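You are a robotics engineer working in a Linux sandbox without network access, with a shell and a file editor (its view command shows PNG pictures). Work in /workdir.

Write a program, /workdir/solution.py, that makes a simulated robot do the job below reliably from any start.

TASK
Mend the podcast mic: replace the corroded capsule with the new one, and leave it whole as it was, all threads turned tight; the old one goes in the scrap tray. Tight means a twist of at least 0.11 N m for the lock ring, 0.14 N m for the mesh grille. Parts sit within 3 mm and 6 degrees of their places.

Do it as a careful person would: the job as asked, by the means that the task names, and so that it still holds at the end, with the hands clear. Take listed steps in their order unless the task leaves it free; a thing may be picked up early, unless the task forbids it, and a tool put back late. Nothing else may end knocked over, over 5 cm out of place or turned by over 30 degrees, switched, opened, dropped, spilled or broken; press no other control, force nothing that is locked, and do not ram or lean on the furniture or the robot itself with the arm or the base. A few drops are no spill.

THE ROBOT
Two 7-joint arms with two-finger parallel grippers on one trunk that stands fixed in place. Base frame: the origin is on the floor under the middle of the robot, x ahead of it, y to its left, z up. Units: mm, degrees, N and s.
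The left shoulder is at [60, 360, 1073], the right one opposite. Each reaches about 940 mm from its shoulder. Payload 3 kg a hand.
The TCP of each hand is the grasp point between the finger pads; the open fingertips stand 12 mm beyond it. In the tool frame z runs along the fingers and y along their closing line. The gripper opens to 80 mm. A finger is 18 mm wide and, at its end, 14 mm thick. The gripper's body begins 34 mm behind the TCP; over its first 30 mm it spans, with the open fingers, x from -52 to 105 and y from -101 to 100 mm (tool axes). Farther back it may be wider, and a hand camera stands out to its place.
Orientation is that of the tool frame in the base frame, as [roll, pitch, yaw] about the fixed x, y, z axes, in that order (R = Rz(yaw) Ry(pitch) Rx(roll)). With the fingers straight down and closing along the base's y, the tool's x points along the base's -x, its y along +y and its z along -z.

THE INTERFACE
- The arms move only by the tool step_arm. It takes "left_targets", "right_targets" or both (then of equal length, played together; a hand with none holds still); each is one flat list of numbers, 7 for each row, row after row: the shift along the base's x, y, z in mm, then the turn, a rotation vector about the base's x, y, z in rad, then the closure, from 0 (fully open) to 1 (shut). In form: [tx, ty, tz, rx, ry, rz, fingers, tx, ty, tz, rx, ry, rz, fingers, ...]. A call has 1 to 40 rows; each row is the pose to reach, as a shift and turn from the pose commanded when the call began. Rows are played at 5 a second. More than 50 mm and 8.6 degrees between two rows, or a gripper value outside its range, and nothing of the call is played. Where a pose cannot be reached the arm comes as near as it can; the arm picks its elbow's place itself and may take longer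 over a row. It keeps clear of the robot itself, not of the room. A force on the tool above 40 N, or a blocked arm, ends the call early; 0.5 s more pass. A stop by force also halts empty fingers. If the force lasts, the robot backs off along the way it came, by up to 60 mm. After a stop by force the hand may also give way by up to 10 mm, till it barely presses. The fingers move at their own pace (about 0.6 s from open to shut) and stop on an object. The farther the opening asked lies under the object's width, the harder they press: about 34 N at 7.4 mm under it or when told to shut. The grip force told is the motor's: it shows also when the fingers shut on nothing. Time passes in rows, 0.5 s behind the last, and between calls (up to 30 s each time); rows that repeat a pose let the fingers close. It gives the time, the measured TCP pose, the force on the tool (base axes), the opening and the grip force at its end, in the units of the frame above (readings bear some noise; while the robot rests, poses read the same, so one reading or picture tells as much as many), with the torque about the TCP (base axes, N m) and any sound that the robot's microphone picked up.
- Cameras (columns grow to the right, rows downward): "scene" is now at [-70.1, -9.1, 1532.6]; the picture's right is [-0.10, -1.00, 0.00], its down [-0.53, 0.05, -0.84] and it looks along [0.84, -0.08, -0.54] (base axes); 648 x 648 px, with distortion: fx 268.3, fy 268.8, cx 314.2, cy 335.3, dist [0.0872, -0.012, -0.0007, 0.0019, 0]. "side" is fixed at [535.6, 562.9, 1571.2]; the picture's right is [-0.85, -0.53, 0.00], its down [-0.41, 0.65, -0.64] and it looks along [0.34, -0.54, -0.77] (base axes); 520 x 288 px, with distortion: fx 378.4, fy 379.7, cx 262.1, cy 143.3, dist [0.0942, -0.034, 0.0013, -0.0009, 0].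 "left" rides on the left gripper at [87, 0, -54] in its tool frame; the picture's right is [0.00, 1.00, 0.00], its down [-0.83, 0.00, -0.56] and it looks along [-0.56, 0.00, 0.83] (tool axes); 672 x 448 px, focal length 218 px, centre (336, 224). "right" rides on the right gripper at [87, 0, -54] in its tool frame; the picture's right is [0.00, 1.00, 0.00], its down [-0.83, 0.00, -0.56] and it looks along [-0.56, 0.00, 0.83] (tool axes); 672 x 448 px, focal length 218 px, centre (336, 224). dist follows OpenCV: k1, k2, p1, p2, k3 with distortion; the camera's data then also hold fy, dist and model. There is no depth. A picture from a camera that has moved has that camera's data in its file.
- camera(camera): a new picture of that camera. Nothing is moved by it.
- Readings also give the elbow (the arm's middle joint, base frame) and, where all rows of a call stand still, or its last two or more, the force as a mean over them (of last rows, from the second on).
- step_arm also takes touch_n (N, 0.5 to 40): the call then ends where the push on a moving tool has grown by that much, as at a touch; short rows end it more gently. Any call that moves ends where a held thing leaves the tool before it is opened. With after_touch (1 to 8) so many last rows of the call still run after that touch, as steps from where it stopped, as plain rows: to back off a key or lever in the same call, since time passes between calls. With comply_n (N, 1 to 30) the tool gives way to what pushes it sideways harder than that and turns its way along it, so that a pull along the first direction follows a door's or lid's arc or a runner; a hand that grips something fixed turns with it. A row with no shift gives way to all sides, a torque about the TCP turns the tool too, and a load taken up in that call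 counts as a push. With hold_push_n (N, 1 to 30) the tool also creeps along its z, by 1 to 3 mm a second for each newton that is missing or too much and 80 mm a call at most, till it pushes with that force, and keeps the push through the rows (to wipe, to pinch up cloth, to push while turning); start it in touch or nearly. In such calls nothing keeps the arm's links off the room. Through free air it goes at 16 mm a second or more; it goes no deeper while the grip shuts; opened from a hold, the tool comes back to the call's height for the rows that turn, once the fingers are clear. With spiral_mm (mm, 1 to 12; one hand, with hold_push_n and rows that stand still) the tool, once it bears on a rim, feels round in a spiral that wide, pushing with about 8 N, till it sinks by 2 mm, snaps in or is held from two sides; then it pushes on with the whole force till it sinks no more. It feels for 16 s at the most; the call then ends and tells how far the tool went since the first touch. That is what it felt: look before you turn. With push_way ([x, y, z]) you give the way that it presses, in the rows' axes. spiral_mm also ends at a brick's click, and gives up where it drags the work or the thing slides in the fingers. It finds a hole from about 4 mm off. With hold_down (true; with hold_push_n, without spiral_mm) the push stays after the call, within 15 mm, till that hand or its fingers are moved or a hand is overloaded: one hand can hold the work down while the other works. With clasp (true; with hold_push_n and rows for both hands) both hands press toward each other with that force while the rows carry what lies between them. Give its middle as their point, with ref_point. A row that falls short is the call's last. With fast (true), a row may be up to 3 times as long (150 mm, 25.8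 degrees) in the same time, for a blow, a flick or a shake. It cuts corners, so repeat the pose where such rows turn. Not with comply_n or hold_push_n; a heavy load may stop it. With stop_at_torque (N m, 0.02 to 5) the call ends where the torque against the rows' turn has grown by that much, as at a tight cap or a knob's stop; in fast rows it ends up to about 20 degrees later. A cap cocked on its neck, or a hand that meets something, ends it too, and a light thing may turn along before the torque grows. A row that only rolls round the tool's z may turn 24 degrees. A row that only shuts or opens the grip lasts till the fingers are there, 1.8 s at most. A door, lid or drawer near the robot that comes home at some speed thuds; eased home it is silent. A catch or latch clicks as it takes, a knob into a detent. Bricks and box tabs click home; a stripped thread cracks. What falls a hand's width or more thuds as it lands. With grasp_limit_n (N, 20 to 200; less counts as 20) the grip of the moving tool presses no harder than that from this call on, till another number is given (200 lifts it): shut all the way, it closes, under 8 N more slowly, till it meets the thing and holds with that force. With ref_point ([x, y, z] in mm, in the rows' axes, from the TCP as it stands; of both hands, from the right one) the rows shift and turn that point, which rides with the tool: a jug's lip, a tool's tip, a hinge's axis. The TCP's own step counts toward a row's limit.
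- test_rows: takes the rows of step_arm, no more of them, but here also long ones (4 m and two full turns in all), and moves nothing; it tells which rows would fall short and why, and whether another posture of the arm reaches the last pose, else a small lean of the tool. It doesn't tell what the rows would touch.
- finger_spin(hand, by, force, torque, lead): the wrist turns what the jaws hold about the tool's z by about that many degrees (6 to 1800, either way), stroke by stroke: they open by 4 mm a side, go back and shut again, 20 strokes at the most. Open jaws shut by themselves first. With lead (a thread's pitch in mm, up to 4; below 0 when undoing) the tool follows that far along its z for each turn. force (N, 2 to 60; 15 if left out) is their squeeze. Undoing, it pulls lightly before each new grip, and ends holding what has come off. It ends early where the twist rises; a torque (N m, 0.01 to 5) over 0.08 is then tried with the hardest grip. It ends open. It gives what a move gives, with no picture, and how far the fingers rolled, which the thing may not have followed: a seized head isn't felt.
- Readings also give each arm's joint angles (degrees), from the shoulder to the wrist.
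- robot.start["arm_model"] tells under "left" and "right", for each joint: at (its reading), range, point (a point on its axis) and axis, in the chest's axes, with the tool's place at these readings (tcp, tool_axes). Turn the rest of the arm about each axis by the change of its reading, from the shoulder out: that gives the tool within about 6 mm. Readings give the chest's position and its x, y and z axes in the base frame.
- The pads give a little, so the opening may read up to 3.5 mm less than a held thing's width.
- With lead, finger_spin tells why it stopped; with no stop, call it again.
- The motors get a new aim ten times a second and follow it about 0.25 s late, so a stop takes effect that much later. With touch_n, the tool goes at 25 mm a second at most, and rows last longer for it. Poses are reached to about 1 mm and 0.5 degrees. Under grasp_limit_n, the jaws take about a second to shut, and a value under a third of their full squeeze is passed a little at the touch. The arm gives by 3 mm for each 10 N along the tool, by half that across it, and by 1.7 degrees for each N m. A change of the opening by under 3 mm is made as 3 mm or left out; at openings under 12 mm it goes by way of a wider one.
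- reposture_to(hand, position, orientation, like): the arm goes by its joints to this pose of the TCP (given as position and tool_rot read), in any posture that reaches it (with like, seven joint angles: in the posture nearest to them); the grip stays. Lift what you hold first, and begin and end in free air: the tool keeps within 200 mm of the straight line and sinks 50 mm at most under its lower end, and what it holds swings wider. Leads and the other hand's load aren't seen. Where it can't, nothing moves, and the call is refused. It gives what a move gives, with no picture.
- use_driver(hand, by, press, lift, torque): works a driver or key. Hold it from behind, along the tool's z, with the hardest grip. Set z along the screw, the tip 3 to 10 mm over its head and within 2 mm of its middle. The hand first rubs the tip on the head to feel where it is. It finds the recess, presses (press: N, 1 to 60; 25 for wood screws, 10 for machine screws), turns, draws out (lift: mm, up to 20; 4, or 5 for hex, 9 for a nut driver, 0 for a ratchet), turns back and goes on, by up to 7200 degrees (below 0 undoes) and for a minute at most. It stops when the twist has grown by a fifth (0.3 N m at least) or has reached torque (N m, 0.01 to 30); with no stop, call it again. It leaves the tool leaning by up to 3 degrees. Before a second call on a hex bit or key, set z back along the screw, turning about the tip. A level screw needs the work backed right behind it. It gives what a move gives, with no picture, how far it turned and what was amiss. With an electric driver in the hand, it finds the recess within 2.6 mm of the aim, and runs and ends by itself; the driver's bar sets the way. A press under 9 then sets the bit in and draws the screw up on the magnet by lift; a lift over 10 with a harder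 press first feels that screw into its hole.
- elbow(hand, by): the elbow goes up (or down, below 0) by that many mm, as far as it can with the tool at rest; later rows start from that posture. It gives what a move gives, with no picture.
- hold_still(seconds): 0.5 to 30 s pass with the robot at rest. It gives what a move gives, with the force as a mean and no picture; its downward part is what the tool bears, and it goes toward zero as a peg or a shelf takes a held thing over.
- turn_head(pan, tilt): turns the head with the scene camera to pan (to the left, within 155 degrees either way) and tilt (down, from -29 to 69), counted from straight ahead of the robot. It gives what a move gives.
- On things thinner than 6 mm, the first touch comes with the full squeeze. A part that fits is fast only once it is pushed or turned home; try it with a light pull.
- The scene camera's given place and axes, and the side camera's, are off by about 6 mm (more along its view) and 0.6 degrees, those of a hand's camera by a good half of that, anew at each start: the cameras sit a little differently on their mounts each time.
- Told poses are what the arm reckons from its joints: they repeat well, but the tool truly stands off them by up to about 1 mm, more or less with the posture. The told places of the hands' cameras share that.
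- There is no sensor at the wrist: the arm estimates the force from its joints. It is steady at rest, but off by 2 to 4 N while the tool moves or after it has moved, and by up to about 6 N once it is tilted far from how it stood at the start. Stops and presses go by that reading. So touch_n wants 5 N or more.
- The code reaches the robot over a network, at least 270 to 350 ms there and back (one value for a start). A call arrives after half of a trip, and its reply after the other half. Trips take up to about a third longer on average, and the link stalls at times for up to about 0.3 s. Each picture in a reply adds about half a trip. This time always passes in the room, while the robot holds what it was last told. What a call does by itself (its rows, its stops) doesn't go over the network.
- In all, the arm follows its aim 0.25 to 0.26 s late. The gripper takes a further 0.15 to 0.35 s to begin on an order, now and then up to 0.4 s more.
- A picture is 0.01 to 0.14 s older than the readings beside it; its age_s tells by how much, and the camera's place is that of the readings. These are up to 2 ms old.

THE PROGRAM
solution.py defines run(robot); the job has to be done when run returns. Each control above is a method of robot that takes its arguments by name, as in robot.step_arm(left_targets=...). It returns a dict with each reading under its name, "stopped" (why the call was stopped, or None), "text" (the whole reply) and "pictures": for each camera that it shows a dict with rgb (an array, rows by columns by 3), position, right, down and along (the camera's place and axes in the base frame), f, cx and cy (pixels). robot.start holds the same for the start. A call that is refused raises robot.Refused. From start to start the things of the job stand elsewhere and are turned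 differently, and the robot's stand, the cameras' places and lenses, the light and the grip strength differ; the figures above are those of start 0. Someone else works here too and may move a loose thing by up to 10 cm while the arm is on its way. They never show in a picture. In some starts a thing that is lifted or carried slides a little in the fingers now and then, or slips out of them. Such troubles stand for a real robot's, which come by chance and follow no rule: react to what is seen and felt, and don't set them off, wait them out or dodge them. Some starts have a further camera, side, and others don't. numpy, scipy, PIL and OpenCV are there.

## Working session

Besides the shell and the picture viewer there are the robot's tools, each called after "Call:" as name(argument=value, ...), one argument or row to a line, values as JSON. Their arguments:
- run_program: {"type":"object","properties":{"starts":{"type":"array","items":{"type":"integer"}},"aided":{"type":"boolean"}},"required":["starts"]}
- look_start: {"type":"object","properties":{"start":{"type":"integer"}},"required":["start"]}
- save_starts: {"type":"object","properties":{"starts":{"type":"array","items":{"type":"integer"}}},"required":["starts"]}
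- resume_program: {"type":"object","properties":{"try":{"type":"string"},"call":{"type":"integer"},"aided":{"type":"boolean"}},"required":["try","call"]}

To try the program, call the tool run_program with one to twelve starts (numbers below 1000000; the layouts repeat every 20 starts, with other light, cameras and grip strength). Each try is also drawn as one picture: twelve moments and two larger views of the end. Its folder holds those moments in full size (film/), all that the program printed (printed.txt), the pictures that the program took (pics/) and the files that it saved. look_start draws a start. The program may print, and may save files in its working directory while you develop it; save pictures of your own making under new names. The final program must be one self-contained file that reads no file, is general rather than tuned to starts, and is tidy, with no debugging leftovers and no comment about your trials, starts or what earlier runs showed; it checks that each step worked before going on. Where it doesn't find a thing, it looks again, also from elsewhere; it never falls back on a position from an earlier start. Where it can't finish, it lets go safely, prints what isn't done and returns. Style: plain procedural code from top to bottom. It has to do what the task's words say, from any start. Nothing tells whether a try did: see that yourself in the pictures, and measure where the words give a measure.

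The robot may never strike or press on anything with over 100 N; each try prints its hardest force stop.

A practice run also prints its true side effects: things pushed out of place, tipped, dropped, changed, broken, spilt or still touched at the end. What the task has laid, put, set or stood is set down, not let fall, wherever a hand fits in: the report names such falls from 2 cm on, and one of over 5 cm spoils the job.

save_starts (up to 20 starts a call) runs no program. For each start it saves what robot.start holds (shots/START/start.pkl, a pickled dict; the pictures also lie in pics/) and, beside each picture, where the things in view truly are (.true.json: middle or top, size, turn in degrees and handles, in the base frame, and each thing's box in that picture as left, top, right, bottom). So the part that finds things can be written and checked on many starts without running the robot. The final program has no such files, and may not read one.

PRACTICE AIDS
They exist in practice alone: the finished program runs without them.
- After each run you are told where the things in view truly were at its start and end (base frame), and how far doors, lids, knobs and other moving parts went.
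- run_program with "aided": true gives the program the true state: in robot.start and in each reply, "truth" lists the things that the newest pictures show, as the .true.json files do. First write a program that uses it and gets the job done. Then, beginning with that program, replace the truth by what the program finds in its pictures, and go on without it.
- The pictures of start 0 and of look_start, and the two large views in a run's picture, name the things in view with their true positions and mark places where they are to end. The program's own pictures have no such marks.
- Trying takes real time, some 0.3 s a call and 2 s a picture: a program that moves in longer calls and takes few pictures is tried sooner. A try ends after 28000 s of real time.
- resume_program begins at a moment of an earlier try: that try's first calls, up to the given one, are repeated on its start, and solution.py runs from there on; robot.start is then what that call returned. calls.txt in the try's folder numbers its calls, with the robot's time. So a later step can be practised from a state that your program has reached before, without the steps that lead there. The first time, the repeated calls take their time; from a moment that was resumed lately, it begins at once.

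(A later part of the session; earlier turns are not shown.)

```bash
cd /workdir && cat solution.py | sed -n 1,520p
```

```text
"""Replace the corroded capsule of a podcast mic.

The mic is taken apart from the top (grille, pop liner, lock ring, capsule) and
put together again in the reverse order. Lengths are in mm, angles in degrees.
"""
from contextlib import suppress
from itertools import islice, product

import cv2
import numpy as np
from scipy import ndimage
from scipy.optimize import least_squares
from scipy.spatial.transform import Rotation

HANDS = ("left", "right")
DOWN = Rotation.from_euler("y", 180, degrees=True)
UP = np.array([0.0, 0.0, 1.0])
UPRIGHT = np.eye(3)
ATTITUDES = [Rotation.from_euler("yz", [tilt, turn], degrees=True).as_matrix() for tilt in range(0, 181, 15)
             for turn in np.arange(0, 359, 15 / max(np.sin(np.radians(tilt)), 0.01))]
RESTING = [axes for axes in ATTITUDES if round(axes[2, 2], 3) in (1, 0, -1)]
FLIP = np.diag([1.0, -1.0, -1.0])
CELL = 5.0
CELLS = np.stack(np.meshgrid(np.arange(300, 1200, CELL), np.arange(-700, 850, CELL), indexing="ij"), axis=-1)

MOST_STEPS, MOST_TRIES = 60, 4
GRIP = 30.0
CLEARANCE = 20.0
TILTS = (0, 8, -8, 15, -15, 22, -22, 27, -27, -35, -42, -50)
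TIGHT = {"ring": 0.16, "grille": 0.2}
THREAD_TURN, THREAD_PITCH = 1080.0, 1.0
TRAY_SIZE, TRAY_HEIGHT, TRAY_FLOOR = np.array([100.0, 120.0]), 28.0, 4.0

# Each thing is round, and heights count from its foot.
#   shape: cylinders (radius, from, to)
#   rims:  circles (radius, height, face: +1 top, -1 bottom, 0 side, whether all of it shows as an edge)
#   skin:  a colour and the band that has it (radius, from, to)
#   seat:  the height of its foot on the mic; gap: the opening that holds it
#   grip:  the TCP's height on it where it stands; hold: the TCP's distance above its middle where it lies
#   faint: the least contrast of its edges; sure: the likeness from which it counts as seen
CAPSULE = dict(shape=[(11, 12, 34), (13.2, 8, 12), (9, 0, 8)],
               rims=[(9, 0, -1, False), (13.2, 11, -1, False), (10.5, 34, 1, False)],
               radius=13.5, height=34, seat=46, grip=28, hold=8, gap=21.9, faint=0.04, sure=0.3)
PARTS = {
    "mic": dict(label="mic", shape=[(55, 2.5, 9.5), (24, 10, 98)], rims=[(55, 2.5, -1, False), (55, 9.5, 1, False)],
                skin=("black", 42, 10, 10), radius=55, height=12, faint=0.06, sure=0.3),
    "grille": dict(label="mesh grille", shape=[(23.5, 0, 58)],
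                   rims=[(24, 0, -1, True), (20, 0, -1, True), (24, 14, 0, False), (23.5, 52, 0, False), (23, 58, 1, True)],
                   skin=("silver", 23, 10, 50), radius=24, height=60, seat=38, grip=58.5, hold=22, gap=46.2,
                   faint=0.02, sure=0.25),
    "liner": dict(label="pop liner", shape=[(18.5, 0, 27)], rims=[(18.5, 0, -1, False), (12.2, 0, -1, True), (18, 27.5, 1, False)],
                  skin=("blue", 18.5, 8, 26), radius=18.5, height=28, seat=62, grip=19, hold=3, gap=36.8,
                  faint=0.04, sure=0.3),
    "ring": dict(label="lock ring", shape=[(18.4, 0, 14)],
                 rims=[(18.4, 0, -1, True), (15, 0, -1, True), (18.4, 14, 1, True), (11.6, 14, 1, True)],
                 skin=("silver", 15, 14, 14), radius=18.5, height=14, seat=48, grip=14.5, hold=1, gap=35.4,
                 faint=0.025, sure=0.3),
    "old": dict(CAPSULE, label="corroded capsule", skin=("brown", 11, 12, 30)),
    "new": dict(CAPSULE, label="new capsule", skin=("gold", 11, 12, 30)),
}
MIC_BODY = [(55, 0, 12), (25, 12, 48), (15, 48, 56)]
BROKEN = ["old", "ring", "liner", "grille"]
MENDED = ["new", "ring", "liner", "grille"]

robot = None
reading = {}   # the newest reply of a move
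arms = {}      # per hand: its geometry, commanded pose, what it holds and its camera's correction
world = {}     # the desk's height and map, the tray, the parts that are on the mic
screwed = {}   # how far each threaded part is turned onto its thread
things = {}    # the foot of each thing that stands on the desk


class Trouble(Exception):
    """A step did not work."""

# ---------------------------------------------------------------- moving

def tool(yaw, pitch=0.0):
    """Fingers down with the camera looking along yaw, then tipped that way by pitch."""
    return Rotation.from_euler("yz", [-pitch, yaw], degrees=True) * DOWN


def measured(hand):
    return (np.array(reading[hand + "_position"], float),
            Rotation.from_euler("xyz", reading[hand + "_tool_rot"], degrees=True))


def take_measured_pose(hand):
    arm = arms[hand]
    arm["pos"], arm["rot"] = measured(hand)
    axes = arm["rot"].as_matrix()
    yaw = np.degrees(np.arctan2(-axes[0, 1], axes[1, 1]))
    arm["yaw"] += (yaw - arm["yaw"] + 180) % 360 - 180
    arm["pitch"] = np.degrees(np.arcsin(-axes[2, 0]))


def set_up_arms():
    reading.update(robot.start)
    chest = np.array(reading["chest position"], float)
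    for hand in HANDS:
        model = robot.start["arm_model"][hand]
        point, axis = np.array(model["point"]), np.array(model["axis"])
        to_tcp = np.array(model["tcp"]) - point[5]
        drop = abs(to_tcp @ axis[6])
        arms[hand] = dict(
            shoulder=chest + point[0], drop=drop, offset=np.sqrt(to_tcp @ to_tcp - drop ** 2),
            span=np.linalg.norm(point[3] - point[1]) + np.linalg.norm(point[5] - point[3]),
            sense=np.sign(axis[6][2]), roll=np.sort(np.sign(axis[6][2]) * np.array(model["range"][6])),
            yaw=0.0, opening=80.0, held=None, lens=np.zeros(6), calibrated=False)
        take_measured_pose(hand)


def slack(hand, pos, rot):
    """How much farther the arm could stretch with its tool at this pose."""
    arm = arms[hand]
    along = rot.apply(UP)
    out = pos - arm["drop"] * along - arm["shoulder"]
    axial = out @ along
    return arm["span"] - np.hypot(axial, np.linalg.norm(out - axial * along) - arm["offset"])


def bearing(hand, xy):
    """The direction from the shoulder to a place."""
    dx, dy = np.asarray(xy)[:2] - arms[hand]["shoulder"][:2]
    return np.degrees(np.arctan2(dy, dx))


def heading(angle):
    return np.array([np.cos(np.radians(angle)), np.sin(np.radians(angle)), 0.0])


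def within_reach(hand, pos, rot, spare=8.0):
    """The position, drawn toward the shoulder as far as is needed to reach it."""
    pos = np.array(pos, float)
    for _ in range(20):
        short = spare - slack(hand, pos, rot)
        if short < 0.05:
            break
        pos -= short * heading(bearing(hand, pos))
    return pos


def play(hand, rows, **options):
    """Play rows of (shift, turn, opening); returns whether they ran to their end."""
    flat = [float(v) for shift, turn, opening in rows for v in (*shift, *turn, 1 - opening / 80)]
    reading.update(robot.step_arm(**{hand + "_targets": flat}, **options))
    arm = arms[hand]
    if arm["held"] and ("left the tool" in str(reading["stopped"]) or reading[hand + "_finger_gap"] < arm["width"] - 7):
        name, arm["held"] = arm["held"], None
        take_measured_pose(hand)
        if name not in world["stack"]:
            lose(name, hand, arm["pos"])
        raise Trouble(f"the {PARTS[name]['label']} slipped out of the fingers")
    return not reading["stopped"] and "out of reach" not in reading["text"]


def lose(name, hand, near):
    """Note that a part has to be looked for."""
    things.pop(name, None)
    if name in world["stack"]:
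        world["stack"].remove(name)
    world["lost"][name] = hand, np.array([*near[:2], world["desk"]])


def pose_of(hand):
    return np.array([*arms[hand]["pos"], arms[hand]["yaw"], arms[hand]["pitch"]])


def follow(hand, poses, step=40.0, **options):
    """Go through poses of (x, y, z, yaw, pitch) in straight lines; returns whether nothing stopped the tool."""
    arm = arms[hand]
    path = [pose_of(hand)]
    for pose in poses:
        way = pose - path[-1]
        count = int(max(np.linalg.norm(way[:3]) / step, np.hypot(*way[3:]) / 7.5)) + 1
        path += list(np.linspace(path[-1], pose, count + 1)[1:])
    for first in range(1, len(path), 20):
        rows = []
        for pose in path[first:first + 20]:
            rot = tool(*pose[3:])
            pos = within_reach(hand, pose[:3], rot, 5.0)
            rows.append((pos - arm["pos"], (rot * arm["rot"].inv()).as_rotvec(), arm["opening"]))
        if not play(hand, rows, **options):
            take_measured_pose(hand)
            return False
        arm.update(pos=pos, rot=rot, yaw=pose[3], pitch=pose[4])
    return True


def playable(hand, poses):
    """Whether the arm's joints allow it to go through these poses."""
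    arm = arms[hand]
    stops = [pose_of(hand), *poses]
    path = np.concatenate([np.linspace(start, end, 9)[1:] for start, end in zip(stops, stops[1:])])
    rows = [(*pose[:3] - arm["pos"], *(tool(*pose[3:]) * arm["rot"].inv()).as_rotvec(), 0) for pose in path]
    return "fall short" not in robot.test_rows(**{hand + "_targets": np.ravel(rows).tolist()})["text"]


def move(hand, pos, yaw=None, pitch=None, **options):
    arm = arms[hand]
    goal = [*pos, arm["yaw"] if yaw is None else yaw, arm["pitch"] if pitch is None else pitch]
    return follow(hand, [np.array(goal)], **options)


def rise(hand, by, **options):
    return move(hand, arms[hand]["pos"] + by * UP, **options)


def settle(hand, pos, yaw=None, pitch=None):
    """Make a short move, then take out what the arm falls short by."""
    move(hand, pos, yaw, pitch)
    miss = (pos - measured(hand)[0]) * [1, 1, 0]
    if 0.7 < np.linalg.norm(miss) < 3:
        move(hand, arms[hand]["pos"] + 0.7 * miss)


def lower(hand, by, speed=8.0, force=6.0):
    """Go down by so much at the most; returns whether the tool touched something."""
    arm = arms[hand]
    before = {key: arm[key] for key in ("pos", "rot", "yaw", "pitch")}
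    if rise(hand, -by, step=speed / 5, touch_n=force):
        return False
    if "row's line" in str(reading["stopped"]):
        arm.update(before, pos=np.array([*before["pos"][:2], arm["pos"][2]]))
    return True


def spin(hand, name, by, **options):
    """Turn the gripped part along its thread, stroke by stroke; returns the angle that the fingers made."""
    arm = arms[hand]
    joint = reading[hand + "_joint angles"][6]
    reading.update(robot.finger_spin(hand=hand, by=by, force=GRIP, lead=np.sign(by) * THREAD_PITCH, **options))
    arm["yaw"] += arm["sense"] * (reading[hand + "_joint angles"][6] - joint)
    take_measured_pose(hand)
    arm["pitch"] = 0.0
    rolled = abs(float(reading["fingers rolled"]))
    if "still held" in str(reading["stopped"]):
        arm.update(held=name, opening=0)
        screwed[name] = 0
    else:
        arm.update(held=None, opening=reading[hand + "_finger_gap"])
        screwed[name] = max(screwed[name] + np.sign(by) * rolled, 0)
    return rolled


def jaws(hand, opening, force=None):
    """Open to a width, or shut (0) with a force."""
    arms[hand].update(opening=opening, held=None)
    play(hand, [(0 * UP, 0 * UP, opening)], **({} if force is None else {"grasp_limit_n": force}))


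# ---------------------------------------------------------------- seeing

def look(hand):
    """Take a picture with a hand's camera and prepare it for matching."""
    picture = robot.camera(camera=hand)["pictures"][hand]
    return prepare(hand, picture, *measured(hand), reading[hand + "_finger_gap"])


def prepare(hand, picture, pos, rot, gap):
    view = dict(hand=hand, origin=np.array(picture["position"], float), f=picture["f"],
                axes=np.array([picture[k] for k in ("right", "down", "along")], float),
                centre=np.array([picture["cx"], picture["cy"]]) - 0.5)
    rgb = cv2.GaussianBlur(picture["rgb"].astype(np.float32), (0, 0), 0.7)
    clear = np.ones(rgb.shape[:2], np.uint8)
    clear[:2] = clear[:, :2] = clear[:, -2:] = 0
    body = pixels(view, pos + rot.apply([30.0, 0.0, -34.0]))
    clear[int(body[1]):] = 0
    for side in (-1, 1):
        corners = [(x, side * (gap / 2 + y), z) for x in (-12, 12)
                   for y, z in ((-1, 13), (16, 13), (-1, -10), (10, -34), (42, -34))]
        finger = pixels(view, pos + rot.apply(corners))
        cv2.fillConvexPoly(clear, cv2.convexHull(finger.astype(np.int32)), 0)
    view["clear"] = clear > 0
    plain = rgb[view["clear"] & (np.ptp(rgb, axis=2) < 0.3 * rgb.max(axis=2))]
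    white = np.median(plain[plain[:, 1] >= np.percentile(plain[:, 1], 40)], axis=0)
    view["rgb"] = rgb = rgb / white
    view["slope"] = np.stack([cv2.Sobel(rgb, -1, 1, 0), cv2.Sobel(rgb, -1, 0, 1)], axis=2) / 8
    light = rgb.mean(axis=2)
    red, _, blue = np.moveaxis(np.log((rgb + 0.05) / (rgb[..., 1:2] + 0.05)), 2, 0)
    tint = np.hypot(red, blue)
    view["is"] = dict(black=(light < 0.55) & (tint < 0.45),
                      silver=(light > 0.3) & (tint < 0.35),
                      blue=(blue > 0.3) & (red < -0.3),
                      gold=(blue < -0.4) & (red > 0.05) & (red < 0.45),
                      brown=(red > 0.25) & (blue < -0.05) & (light < 0.6),
                      red=(red > 0.75) & (blue > -0.15),
                      desk=(light > 0.4) & (tint < 0.25))
    return view


def pixels(view, points, lens=None):
    """Where points show in a picture; lens is the camera's shift (mm) and turn (degrees) on its mount."""
    lens = arms[view["hand"]]["lens"] if lens is None else lens
    axes = Rotation.from_rotvec(-lens[3:], degrees=True).as_matrix()
    local = ((points - view["origin"]) @ view["axes"].T - lens[:3]) @ axes.T
    return view["centre"] + view["f"] * local[..., :2] / np.maximum(local[..., 2:], 1.0)


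def sample(image, at):
    """The nearest pixels; what lies outside reads as the border."""
    return image[np.clip(np.rint(at[..., 1]), 0, image.shape[0] - 1).astype(int),
                 np.clip(np.rint(at[..., 0]), 0, image.shape[1] - 1).astype(int)]


def hidden(points, eye, shape):
    """Which points have one of the shape's cylinders between them and the eye."""
    ray = eye - points
    rise = np.where(np.abs(ray[..., 2]) < 1e-6, 1e-6, ray[..., 2])
    nearest = -np.sum(points[..., :2] * ray[..., :2], axis=-1) / (np.sum(ray[..., :2] ** 2, axis=-1) + 1e-9)
    blocked = np.zeros(points.shape[:-1], bool)
    for radius, low, high in shape:
        ends = np.array([low + 0.2 - points[..., 2], high - 0.2 - points[..., 2]]) / rise
        enter, leave = np.maximum(ends.min(axis=0), 0), np.minimum(ends.max(axis=0), 1)
        spot = points[..., :2] + np.clip(nearest, enter, leave)[..., None] * ray[..., :2]
        blocked |= (enter < leave) & (np.sum(spot ** 2, axis=-1) < (radius - 0.1) ** 2)
    return blocked


def outline(name, eye, spacing):
    """The edges of a thing as seen from each eye, in its own axes: points, tangents, which show."""
    part = PARTS[name]
    facing = np.arctan2(eye[:, 1:2], eye[:, :1])
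    points, tangents, shown = [], [], []

    def graze(radius):
        """How far round from its near side a cylinder's wall shows."""
        return np.arccos(radius / np.maximum(np.hypot(eye[:, :1], eye[:, 1:2]), radius))

    def add(radius, angle, height, shows, upright=False):
        angle, height, shows = np.broadcast_arrays(angle, height, shows)
        cos, sin = np.cos(angle), np.sin(angle)
        points.append(np.stack([radius * cos, radius * sin, height], axis=-1))
        tangents.append(0 * points[-1] + UP if upright else np.stack([-sin, cos, 0 * cos], axis=-1))
        shown.append(shows)

    for radius, height, face, whole in part["rims"]:
        count = int(2 * np.pi * radius / spacing)
        angle = (np.arange(count) + 0.5) * 2 * np.pi / count - np.pi
        face_shows = (eye[:, 2:] - height) * face > 0
        far = abs(angle) > np.minimum(2 * graze(radius), 1.4)
        add(radius, facing + angle, height, np.where(face_shows, whole | far, abs(angle) < 1.2))
    radius, low, high = part["shape"][0]
    for side in (-1, 1):
        add(radius, facing + side * graze(radius), np.arange(low + 3, high - 2.9, spacing), graze(radius) > 0, True)
    points, tangents, shown = (np.concatenate(a, axis=1) for a in (points, tangents, shown))
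    return points, tangents, shown & ~hidden(points, eye[:, None], part["shape"])


def projected(view, name, feet, rot, spacing):
    """The outline of a thing at each of the feet: own points, pixels, edge normals, which show, which are in view."""
    points, tangents, shown = outline(name, (view["origin"] - feet) @ rot, spacing)
    placed = feet[:, None] + points @ rot.T
    at = pixels(view, placed)
    way = pixels(view, placed + 0.5 * tangents @ rot.T) - at
    normal = way[..., ::-1] * [1, -1] / (np.linalg.norm(way, axis=-1, keepdims=True) + 1e-9)
    return points, at, normal, shown, shown & sample(view["clear"], at)


def coloured(view, name, feet, rot):
    """The share of a thing's near side that has its colour, at each of the feet."""
    colour, radius, low, high = PARTS[name]["skin"]
    eye = (view["origin"] - feet) @ rot
    angle = np.arctan2(eye[:, 1:2], eye[:, :1]) + np.tile([-0.8, -0.3, 0.3, 0.8], 3)
    height = np.repeat(np.linspace(low, high, 3), 4) + 0 * angle
    points = np.stack([radius * np.cos(angle), radius * np.sin(angle), height], axis=-1)
    return sample(view["is"][colour], pixels(view, feet[:, None] + points @ rot.T)).mean(axis=1)


def edginess(view, name, feet, rot):
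    """For each point of the outline at each of the feet, how clear an edge shows there; which show and are in view."""
    _, at, normal, shown, usable = projected(view, name, feet, rot, PARTS[name]["shape"][0][0] / 5 + 1)
    slope = sample(view["slope"], at)
    across = np.linalg.norm(np.einsum("nmd,nmdc->nmc", normal, slope), axis=-1)
    along = np.sqrt(np.maximum(np.sum(slope ** 2, axis=(-1, -2)) - across ** 2, 0))
    return usable * np.maximum(across - 1.5 * along, 0) / (across + PARTS[name]["faint"]), shown, usable


def likeness(view, name, feet, rot=UPRIGHT):
    """How well a picture shows the thing at each of the feet, from 0 to 1."""
    if len(feet) > 3000:
        return np.concatenate([likeness(view, name, feet[i:i + 3000], rot) for i in range(0, len(feet), 3000)])
    colour = coloured(view, name, feet, rot)
    score, chosen = np.zeros(len(feet)), colour >= 0.4
    if chosen.any():
        edge, shown, usable = edginess(view, name, feet[chosen], rot)
        count = np.maximum(usable.sum(axis=1), 0.75 * shown.sum(axis=1)) + 1
        score[chosen] = np.sqrt(colour[chosen]) * edge.sum(axis=1) / count
    return score


def edges(view, name, foot, rot, span):
    """The picture's edges beside the expected outline: own points, edge pixels, normals, weights."""
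    points, at, normal, _, usable = (a[0] for a in projected(view, name, foot[None], rot, 2.0))
    points, at, normal = points[usable], at[usable], normal[usable]
    steps = np.arange(-span, span + 0.01, 0.25)
    line = (at[:, None] + steps[:, None] * normal[:, None]).astype(np.float32)
    if not len(line):
        return points, at, normal, np.zeros(0)
    across, down = (cv2.remap(np.ascontiguousarray(view["slope"][:, :, i]), line, None, cv2.INTER_CUBIC)
                    for i in (0, 1))
    strength = np.linalg.norm(across * normal[:, :1, None] + down * normal[:, 1:, None], axis=-1)
    best = np.argmax(strength * (1 - 0.5 * (steps / span) ** 2), axis=1)
    around = np.clip(best[:, None] + np.arange(-5, 6), 0, len(steps) - 1)
    peak = np.take_along_axis(strength, around, axis=1)
    share = np.maximum(peak - 0.7 * peak.max(axis=1, keepdims=True), 1e-9)
    offset = (share * steps[around]).sum(axis=1) / share.sum(axis=1)
    weight = peak.max(axis=1) / (peak.max(axis=1) + 2 * PARTS[name]["faint"])
    return points, at + offset[:, None] * normal, normal, weight


def solve(sightings, pose, leeway):
    """Fit (view, edges) pairs. pose(x) gives the thing's foot, its axes and the lens; x may stray by about leeway."""
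    leeway = np.array(leeway, float)

    def misses(x):
        foot, rot, lens = pose(x)
        return np.concatenate([0.3 * x / leeway] + [
            weight * np.sum((pixels(view, foot + points @ rot.T, lens) - at) * normal, axis=1)
            for view, (points, at, normal, weight) in sightings])

    return least_squares(misses, 0 * leeway, loss="soft_l1", f_scale=0.4, x_scale=leeway).x


def refine(views, name, pose, leeway):
    x = np.zeros(len(leeway))
    for span in (4, 2.5, 2):
        x = solve([(view, edges(view, name, *pose(x)[:2], span)) for view in views], pose, leeway)
    return x


def grid(centre, radius, spacing):
    steps = np.arange(-int(radius / spacing), int(radius / spacing) + 1) * spacing
    shifts = np.stack(np.meshgrid(steps, steps, 0.0), axis=-1).reshape(-1, 3)
    return centre + shifts[np.linalg.norm(shifts, axis=1) <= radius]


def locate(view, name, near, radius):
    """Where a thing stands upright within a radius of a place, or None."""
    feet = grid(near, radius, np.linalg.norm(near - view["origin"]) / 130)
    score = likeness(view, name, feet)
    foot = feet[np.argmax(score)]
    if score.max() > 0.5 * PARTS[name]["sure"]:
        foot = foot + [*refine([view], name, lambda x: (foot + [*x, 0], UPRIGHT, None), [3, 3]), 0]
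        if likeness(view, name, foot[None])[0] > PARTS[name]["sure"]:
            return foot
    return None


def seek(view, name, radius):
    """Where a thing that may have been moved stands now, or None. What shows beyond the desk's top doesn't count."""
    foot = locate(view, name, things[name], radius)
    return foot if foot is not None and sample(world["top"], cell_of(foot)) else None


def locate_whole_mic(views, near):
    """Where every view shows the mic's base with the grille over it, at any height near this one, or None."""
    seat = PARTS["grille"]["seat"] * UP
    feet = np.concatenate([grid(near + up * UP, 450, 4) for up in range(-72, 73, 12)])
    score = sum(likeness(view, "mic", feet) for view in views)
    feet, score = feet[score > 0.3], score[score > 0.3]
    score *= sum(likeness(view, "grille", feet + seat) for view in views)
    while score.max(initial=0) > 0.2:
        foot = feet[np.argmax(score)]
        fits = [(view, locate(view, "mic", foot, 8)) for view in views]
        if all(at is not None and likeness(view, "grille", at[None] + seat)[0] > PARTS["grille"]["sure"] for view, at in fits):
            return foot
        score[np.linalg.norm(feet - foot, axis=1) < 10] = 0
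    return None


def covered(view):
    """The pixels that show a known thing other than the mic's flat base."""
    mask = np.zeros(view["clear"].shape, np.uint8)
    for name, foot in things.items():
        for radius, *ends in mic_shape()[1:] if name == "mic" else PARTS[name]["shape"]:
            rims = [foot + (radius + 2) * heading(angle) + end * UP for end in ends for angle in range(0, 360, 20)]
            cv2.fillConvexPoly(mask, cv2.convexHull(pixels(view, np.array(rims)).astype(np.int32)), 1)
    return cv2.dilate(mask, np.ones((3, 3))) > 0


def suspects(views, name, near):
    """Where on the desk, the mic's base or the tray a part may have come to rest: its middles, best first."""
    part = PARTS[name]
    ground = grid(near, 350, 2.5)
    ground = ground[sample(ndimage.binary_dilation(world["top"], iterations=6), cell_of(ground))]
    ground[:, 2] += TRAY_FLOOR * sample(tray_cells(), cell_of(ground))
    ground[np.linalg.norm(ground - things["mic"], axis=1) < PARTS["mic"]["radius"], 2] += PARTS["mic"]["height"]
    unknown = [~view["bare"] & ~covered(view) for view in views]
    middles, scores = [], []
    for axes in RESTING:
        places = ground + (part["height"] / 2 if abs(axes[2, 2]) > 0.5 else part["shape"][0][0]) * UP
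        seen = [sample(mask, pixels(view, places)) for view, mask in zip(views, unknown)]
        bare = [sample(view["bare"], pixels(view, places)) for view in views]
        places = places[(np.sum(seen, axis=0) >= 2) & (np.sum(bare, axis=0) == 0)]
        middles.append(places)
        scores.append(sum(likeness(view, name, places - part["height"] / 2 * axes[:, 2], axes) for view in views))
    middles, scores = np.concatenate(middles), np.concatenate(scores)
    while scores.max(initial=0) > 0.4:
        best = middles[np.argmax(scores)]
        yield best
        scores[np.linalg.norm(middles - best, axis=1) < 20] = 0


def foot_at(name, middle, axes):
    return middle - PARTS[name]["height"] / 2 * axes[:, 2]


def polish(views, name, middle, axes):
    """Fit a part's place and attitude to the views; returns its middle and its axes."""

    def pose(x):
        turned = axes @ Rotation.from_rotvec([*x[3:], 0], degrees=True).as_matrix()
        return foot_at(name, middle + x[:3], turned), turned, None

    x = refine(views, name, pose, [3, 3, 3, 8, 8])
    return middle + x[:3], pose(x)[1]


def rate(views, name, middle, axes):
```

```bash
cd /workdir && cat solution.py | sed -n 520,900p
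```

```text
def rate(views, name, middle, axes):
    return np.array([likeness(view, name, foot_at(name, middle, axes)[None], axes)[0] for view in views])


def evidence(views, name, middle, axes):
    """How much of the pictures' edges a pose explains."""
    seen = [edginess(view, name, foot_at(name, middle, axes)[None], axes) for view in views]
    return sum(edge.sum() - 0.2 * usable.sum() for edge, _, usable in seen)


def rim_points(name, axes):
    """Points on the rims of a part, from its foot."""
    return np.array([radius * heading(angle) + end * UP for radius, *ends in PARTS[name]["shape"] for end in ends
                     for angle in range(0, 360, 30)]) @ axes.T


def possible(name, middles, axes):
    """At which of the middles a part would be neither in the desk nor in the mic's body."""
    points = foot_at(name, middles, axes)[..., None, :] + rim_points(name, axes) - things["mic"]
    radius, _, top = MIC_BODY[1]
    in_body = (np.linalg.norm(points[..., :2], axis=-1) < radius - 5) & (points[..., 2] < top - 6)
    return ~np.any(in_body | (points[..., 2] < -6), axis=-1)


def locate_anyhow(views, name, near):
    """The best fit of a part in any attitude with its middle close to a place: score, middle, axes."""
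    places = np.concatenate([grid(near + up * UP, 9, 3.0) for up in range(-9, 10, 3)])
    tries = []
    for axes in ATTITUDES:
        middles = places[possible(name, places, axes)]
        if len(middles):
            score = sum(likeness(view, name, foot_at(name, middles, axes), axes) for view in views)
            tries.append((score.max(), middles[np.argmax(score)], axes))
    tries.sort(key=lambda fit: -fit[0])
    fits = [fit for fit in (polish(views, name, *start[1:]) for start in tries[:6]) if possible(name, *fit)]
    if not fits:
        return 0.0, near, UPRIGHT
    middle, axes = max(fits, key=lambda fit: rate(views, name, *fit).sum())
    fit = max((middle, axes), polish(views, name, middle, axes @ FLIP),
              key=lambda fit: (possible(name, *fit), evidence(views, name, *fit)))
    return rate(views, name, *fit).mean(), *fit


def on_plane(view, at, height):
    """Where the rays of pixels meet a level plane."""
    lens = arms[view["hand"]]["lens"]
    rays = np.c_[(at - view["centre"]) / view["f"], np.ones(len(at))]
    rays = Rotation.from_rotvec(lens[3:], degrees=True).apply(rays) @ view["axes"]
    origin = view["origin"] + lens[:3] @ view["axes"]
    return (origin + rays * (height - origin[2]) / np.minimum(rays[:, 2:], -0.05))[:, :2]


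def locate_tray(view):
    """The corners of the red tray's footprint, or None unless all of it shows."""
    red = (view["is"]["red"] & view["clear"]).astype(np.uint8)
    red = cv2.morphologyEx(red, cv2.MORPH_OPEN, np.ones((2, 2)), anchor=(0, 0))
    count, labels, stats, _ = cv2.connectedComponentsWithStats(cv2.dilate(red, np.ones((5, 5))))
    for label in 1 + np.argsort(-stats[1:, cv2.CC_STAT_AREA])[:4]:
        hull = cv2.convexHull(np.argwhere((labels == label) & (red > 0))[:, ::-1].astype(np.float32))[:, 0]
        if len(hull) < 4:
            continue
        low, high = (on_plane(view, hull, world["desk"] + z).astype(np.float32) for z in (4, TRAY_HEIGHT))
        area, shared = cv2.intersectConvexConvex(low, high)
        if area > 0.8 * np.prod(TRAY_SIZE):
            box = cv2.minAreaRect(shared)
            if np.abs(np.sort(box[1]) - TRAY_SIZE).max() < 14:
                return cv2.boxPoints(box).astype(float)
    return None


def note_tray(views):
    """Take the tray's place from the view that shows it best; returns whether any shows it."""
    trays = [tray for tray in map(locate_tray, views) if tray is not None]
    if trays:
        world["tray"] = max(trays, key=lambda tray: cv2.contourArea(tray.astype(np.float32)))
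    return bool(trays)


def map_bare_desk(view):
    """Count the cells that this picture shows, and those it shows as plain desk joined to the desk round the mic."""
    rough = cv2.GaussianBlur(view["slope"].reshape(*view["clear"].shape, 6)[..., 1::3], (0, 0), 0.8)
    plain = view["clear"] & view["is"]["desk"] & (np.linalg.norm(rough, axis=2) < 0.014)
    labels, _ = ndimage.label(ndimage.binary_opening(plain, np.ones((5, 5))))
    at = pixels(view, np.dstack([CELLS, np.full(CELLS.shape[:2], world["desk"])]))
    cells = sample(labels, at)
    round_mic = cells[(cells > 0) & (np.linalg.norm(CELLS - things["mic"][:2], axis=2) < 150)]
    desk = np.bincount(round_mic).argmax() if len(round_mic) else -1
    view["bare"] = labels == desk
    world["bare"] += cells == desk
    world["shown"] += sample(view["clear"] & ~covered(view), at)


# ---------------------------------------------------------------- planning

def cell_of(points):
    """Cell indices of places, in the order that sample takes."""
    return (np.asarray(points)[..., 1::-1] - CELLS[0, 0, ::-1]) / CELL


def cells_within(xy, radius):
    return np.linalg.norm(CELLS - xy[:2], axis=2) <= radius


def tray_cells():
    return cv2.fillConvexPoly(np.zeros(CELLS.shape[:2], np.uint8), np.rint(cell_of(world["tray"])).astype(np.int32), 1) > 0


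def desk_top(bare):
    """The wide area round the mic that these cells enclose."""
    labels, _ = ndimage.label(ndimage.binary_opening(ndimage.binary_fill_holes(bare), np.ones((13, 13))))
    return labels == sample(labels, cell_of(things["mic"]))


def chart():
    """Work out the open desk and the height of the clutter from what has been seen bare."""
    world["stood"] |= ndimage.binary_dilation(tray_cells(), iterations=4)
    for name, foot in things.items():
        world["stood"] |= cells_within(foot, PARTS[name]["radius"] + 20)
    # One picture can take grey furniture beside the desk for more desk, so its ends go by most pictures.
    width = desk_top(world["stood"] | (world["bare"] > world["shown"] / 2)).any(axis=0)
    bare = (world["stood"] | (world["bare"] > 0)) & width
    filled = ndimage.binary_fill_holes(bare)
    world["top"] = top = desk_top(bare)
    world["open"] = top & bare
    # Whatever hides the desk behind it, or stands beside it, may rise as steeply as a leaflet on a stand.
    row = np.arange(len(bare))[:, None]
    behind = (row - np.maximum.accumulate(np.where(filled, row, -1), axis=0)) * np.maximum.accumulate(top, axis=0)
    beside = ndimage.distance_transform_edt(~width) * (row > np.argmax(top.any(axis=1)))
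    tall = np.where(behind + beside > 0, np.minimum(15 + 1.4 * CELL * (behind + beside), 280), 0)
    world["clutter"] = np.where(bare, 0, np.where(filled, 20, tall))


def mic_shape():
    """The cylinders of the mic with the parts that are on it now."""
    parts = [PARTS[name] for name in world["stack"]]
    return MIC_BODY + [(part["radius"], part["seat"], part["seat"] + part["height"]) for part in parts]


def mic_height():
    return max(top for _, _, top in mic_shape())


def obstacles(*ignore, margin=2):
    """The height above which the hand is clear, for each cell, with a margin of so many cells."""
    heights = world["clutter"].copy()
    if "tray" not in ignore:
        heights[tray_cells()] = TRAY_HEIGHT
    for name, foot in things.items():
        shape = mic_shape() if name == "mic" else [(PARTS[name]["radius"], 0, PARTS[name]["height"])]
        for radius, _, top in shape[:int(name == "mic")] if name in ignore else shape:
            heights = np.maximum(heights, top * cells_within(foot, radius + 2))
    return world["desk"] + ndimage.maximum_filter(np.where(heights > 0, heights + 2.5 * margin, 0), 2 * margin + 1)


def finger_points(opening):
    """Points on the underside of the fingers, in tool axes."""
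    return np.array([(x, side * (opening / 2 + y), z) for x in (-9, 9) for side in (-1, 1)
                     for y, z in ((0, 12), (14, 12), (22, -8), (36, -26))], float)


def hand_points(opening):
    """Points on the underside of the fingers, the gripper, its camera and the wrist, in tool axes."""
    body = [(x, y, z) for y in range(-102, 103, 17) for x, z in ((22, -34), (0, -34), (-22, -34), (-52, -52))]
    camera = [(x, y, -42) for x in range(30, 106, 15) for y in (-14, 14)]
    wrist = [radius * heading(angle) + [0, y, z] for angle in range(0, 360, 15)
             for radius, y, z in ((50, 0, -105), (90, 0, -110), (60, -88, -190), (60, 88, -190))]
    return np.vstack([finger_points(opening), body, camera, wrist])


def load_points(name, foot, axes, pose):
    """Points on the rims of a part, in the axes of a tool that grips it at this pose."""
    return tool(*pose[3:]).inv().apply(foot + rim_points(name, axes) - pose[:3])


def hang(points, pitch):
    """How far points that ride with the tool reach below the TCP."""
    return -tool(0, pitch).apply(points)[:, 2].min()


def lowest(pose, heights, points):
    """The lowest height of the TCP at which points that ride with the tool are clear at this pose."""
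    points = tool(*pose[3:]).apply(points)
    return np.max(sample(heights, cell_of(points + pose[:3])) - points[:, 2])


def grip_height(name, pitch):
    """The TCP's height on an upright part, such that tilted fingers reach no lower than straight ones."""
    return PARTS[name]["grip"] + hang(finger_points(0), pitch) - hang(finger_points(0), 0)


def grip_opening(name):
    return min(PARTS[name]["gap"] + 26, 80)


def travel(hand, pos, yaw, pitch=0.0):
    """Go to a pose, or as near above it as is clear, keeping over everything on the way."""
    arm = arms[hand]
    heights, points = obstacles(), hand_points(reading[hand + "_finger_gap"])
    if arm["held"]:
        points = np.vstack([points, arm["load"]])
    else:
        # Someone may have moved the mic, and a lost part may stand anywhere, even on top of it.
        lost = max([PARTS[name]["height"] for name in world["lost"]], default=0)
        heights = np.maximum(heights, world["desk"] + mic_height() + lost * cells_within(things["mic"], 45))
    here, goal = pose_of(hand), np.array([*pos, yaw, pitch])
    way = goal - here
    path = np.linspace(here, goal, int(max(np.linalg.norm(way[:2]) / 15, np.hypot(*way[3:]) / 7.4)) + 2)
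    clear = ndimage.maximum_filter1d([lowest(pose, heights, points) + CLEARANCE for pose in path], 5)
    # An empty hand goes up first and from there on only down. A load stays low for as long as it can.
    if arm["held"]:
        path[:-1, 2] = min(here[2], goal[2])
    height = np.maximum(path[:, 2], clear)
    path[:, 2] = np.minimum(np.maximum.accumulate(height[::-1])[::-1], np.maximum.accumulate(height) if arm["held"] else np.inf)
    if path[0, 2] > here[2] + 1:
        move(hand, path[0, :3], step=6 if arm["held"] else 40)
    if not follow(hand, path[1:]):
        raise Trouble(f"the {hand} arm was stopped on its way")


def park(hand):
    """Get an arm out of the way."""
    arm = arms[hand]
    rest = arm["shoulder"] + [390, np.sign(arm["shoulder"][1]) * 80, -45]
    if np.linalg.norm(arm["pos"] - rest) > 10:
        travel(hand, np.maximum(arm["pos"], [0, -np.inf, world["desk"] + 160]), arm["yaw"], arm["pitch"])
        travel(hand, rest, 0.0)


def other(hand):
    return HANDS[1 - HANDS.index(hand)]


def reaches(hand, pose):
    low, high = arms[hand]["roll"]
    return low + 20 < pose[3] - bearing(hand, pose) < high - 20 and slack(hand, pose[:3], tool(*pose[3:])) > 12


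def yaws_at(hand, pos, pitch):
    """The yaws that the arm reaches at a place, those with the wrist toward the shoulder first."""
    turns = sorted(range(-195, 196, 15), key=lambda turn: abs(abs(turn) - 180 * (pitch < 0)))
    return [yaw for yaw in bearing(hand, pos) + np.array(turns) if reaches(hand, np.array([*pos, yaw, pitch]))]


def yaw_for(hand, name, foot, pitch, *ignore, margins=(4, 2, 1, 0), avoid=()):
    """A yaw at which the hand reaches an upright part at this place and is clear of the rest, or None."""
    pos, points = foot + grip_height(name, pitch) * UP, hand_points(grip_opening(name))
    yaws = [yaw for yaw in yaws_at(hand, pos, pitch) if all(abs(yaw - bad) > 25 for bad in avoid)]
    for margin in margins if yaws else ():
        heights = obstacles(name, *ignore, margin=margin)
        for yaw in yaws:
            if lowest(np.array([*pos, yaw, pitch]), heights, points) < pos[2]:
                return yaw
    return None


def best_grip(hand, name, *places):
    """The hand and the tilt for holding a part upright at all (foot, ignored thing) places, or None."""
    grips = sorted(product(HANDS, TILTS), key=lambda grip: abs(grip[1]) + 15 * (grip[0] != hand))
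    for margin, (h, pitch) in product((2, 1, 0), grips):
        if all(yaw_for(h, name, foot, pitch, ignore, margins=[margin]) is not None for foot, ignore in places):
            return h, pitch
    return None


def spots(name, near):
    """Free places on the desk for a part, those that are roomy and close to near first."""
    room = ndimage.distance_transform_edt(world["open"] & ~tray_cells()) * CELL
    crowding = np.maximum(95 - room, 0)
    for neighbour, foot in things.items():
        if neighbour != name:
            apart = np.linalg.norm(CELLS - foot[:2], axis=2)
            room = np.minimum(room, apart - PARTS[neighbour]["radius"] - 15)
            crowding += np.maximum((140 if {name, neighbour} & {"mic", "grille"} else 90) - apart, 0)
    cost = np.linalg.norm(CELLS - near[:2], axis=2) + 3 * crowding
    cost[room < PARTS[name]["radius"] + 28] = np.inf
    cost[::2] = cost[:, ::2] = np.inf
    for index in np.argsort(cost, axis=None)[:np.isfinite(cost).sum()]:
        yield np.array([*CELLS.reshape(-1, 2)[index], world["desk"]])


def free_spot(name, near, *grips):
    """The best free place where each (hand, pitch) can hold the part upright."""
    for foot in spots(name, near):
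        if (all(slack(hand, foot, tool(bearing(hand, foot), abs(pitch))) > 25 for hand, pitch in grips)
                and all(yaw_for(hand, name, foot, pitch, margins=[2]) is not None for hand, pitch in grips)):
            return foot
    raise Trouble(f"there is no free place for the {PARTS[name]['label']}")


def azimuth(vector):
    return np.degrees(np.arctan2(vector[1], vector[0]))


def tilt_of(axis):
    return np.degrees(np.arccos(np.clip(axis[2], -1, 1)))


def fallen_grips(name, middle, axis):
    """Ways to grip a part that lies anyhow, across it or end to end: cost, hand, pose, width."""
    part = PARTS[name]
    across = middle + part["hold"] * axis * (1 if tilt_of(axis) < 135 else -1)
    ways = [(turn, across, part["gap"]) for turn in range(-360, 361, 15 if abs(axis[2]) > 0.98 else 180)]
    if abs(axis[2]) < 0.3:
        ways += [(turn, middle + (part["radius"] - 6) * UP, part["height"]) for turn in range(-270, 271, 180)]
    for margin in (1, 0):
        heights = obstacles(margin=margin)
        for hand, (turn, pos, width), pitch in product(HANDS, ways, TILTS):
            pose = np.array([*pos, azimuth(axis) + turn, pitch])
            if reaches(hand, pose):
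                pose[2] = max(pos[2], lowest(pose, heights, hand_points(width + 16)) + 1.5)
                if pose[2] - hang(finger_points(0), pitch) < pos[2] - 4:
                    cost = 30 * (1 - margin) + 20 * (not arms[hand]["calibrated"]) + pose[2] - pos[2]
                    yield cost + 0.1 * abs(pitch) - slack(hand, pose[:3], tool(*pose[3:])) / 100, hand, pose, width


def endings(axis, load, tilt):
    """Pitches of the hand at which a held part can be set down with about this tilt: cost, pitch."""
    for pitch in range(-60, 28, 3):
        miss = abs(tilt_of(tool(0, pitch).apply(axis)) - tilt)
        if miss < 14:
            touch = max(hang(load, pitch), hang(finger_points(0), pitch))
            if touch < hang(load, pitch) + 8 and hang(hand_points(0), pitch) <= touch:
                yield miss + 0.1 * abs(pitch), pitch


def landings(hand, name, near, axis, load, pitch):
    """Poses at which to set a held part down. If it is to lie, each comes with the grip that will turn it on."""
    heights, points = obstacles(), hand_points(80)
    height = max(hang(load, pitch), hang(points, pitch)) + 1
    feet = list(islice(spots(name, within_reach(hand, near, DOWN, 120)), 0, 400, 3))
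    for turn in arms[hand]["sense"] * np.array([-105, -90, 90, -120, 75, -75, -60, 60, -135, -30, 30, 0]):
        for foot in feet:
            outward = bearing(hand, foot)
            poses = [np.array([*foot + height * UP, outward + turn, pitch])]
            lies = tool(*poses[0][3:]).apply(axis)
            if abs(lies[2]) < 0.5:
                aside = (azimuth(-lies) - outward + 180) % 360 - 180
                if not -125 < aside * arms[hand]["sense"] < 35:
                    break
                poses.append(np.array([*foot + 20 * UP, outward + aside, max(TILTS)]))
            if all(reaches(hand, pose) and lowest(pose, heights, points) < pose[2] for pose in poses):
                yield poses
                break


def plan_turn(name, middle, axes):
    """The move that gets a part nearest to upright: hand, pose and width of the grip, load, pose of the landing."""
    grips = [(cost, hand, pose, width, load_points(name, foot_at(name, middle, axes), axes, pose),
              tool(*pose[3:]).inv().apply(axes[:, 2])) for cost, hand, pose, width in fallen_grips(name, middle, axes[:, 2])]
    above = np.array([0, 0, 60, 0, 0])
    for tilt in (0, 90, 180):
        plans = [(cost + more, hand, pose, width, load, axis, pitch) for cost, hand, pose, width, load, axis in grips
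                 for more, pitch in sorted(endings(axis, load, tilt))[:1]]
        tried = []
        for _, hand, pose, width, load, axis, pitch in sorted(plans, key=lambda plan: plan[0]):
            if len(tried) > 24 or tried.count((hand, pose[3])) > 1:
                continue
            tried.append((hand, pose[3]))
            park(other(hand))
            if playable(hand, [pose + above, pose]):
                for goal, *after in landings(hand, name, middle, axis, load, pitch):
                    if playable(hand, [pose + above, pose, goal + above, goal, *after]):
                        return hand, pose, width, load, goal
    raise Trouble(f"the {PARTS[name]['label']} lies where it cannot be taken up")


# ---------------------------------------------------------------- finding the things

def survey():
    """Find the mic and the tray from above the desk's front, and map the desk."""
    middle = (arms["left"]["pos"][1] + arms["right"]["pos"][1]) / 2
    for ahead, aside in ((600, 0), (540, 130), (540, -130), (650, 0)):
        # The hand that leads the way goes first, so that the two keep apart.
        for hand in HANDS[::1 if aside >= 0 else -1]:
            move(hand, [ahead, middle + aside + 180 * np.sign(arms[hand]["shoulder"][1]), 980], 0, 15)
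        views = [look(hand) for hand in HANDS]
        foot = locate_whole_mic(views, np.array([750, middle, 740]))
        if foot is not None:
            things["mic"], size = foot, CELLS.shape[:2]
            world.update(desk=foot[2], shown=np.zeros(size), bare=np.zeros(size), stood=np.zeros(size, bool))
            for view in views:
```

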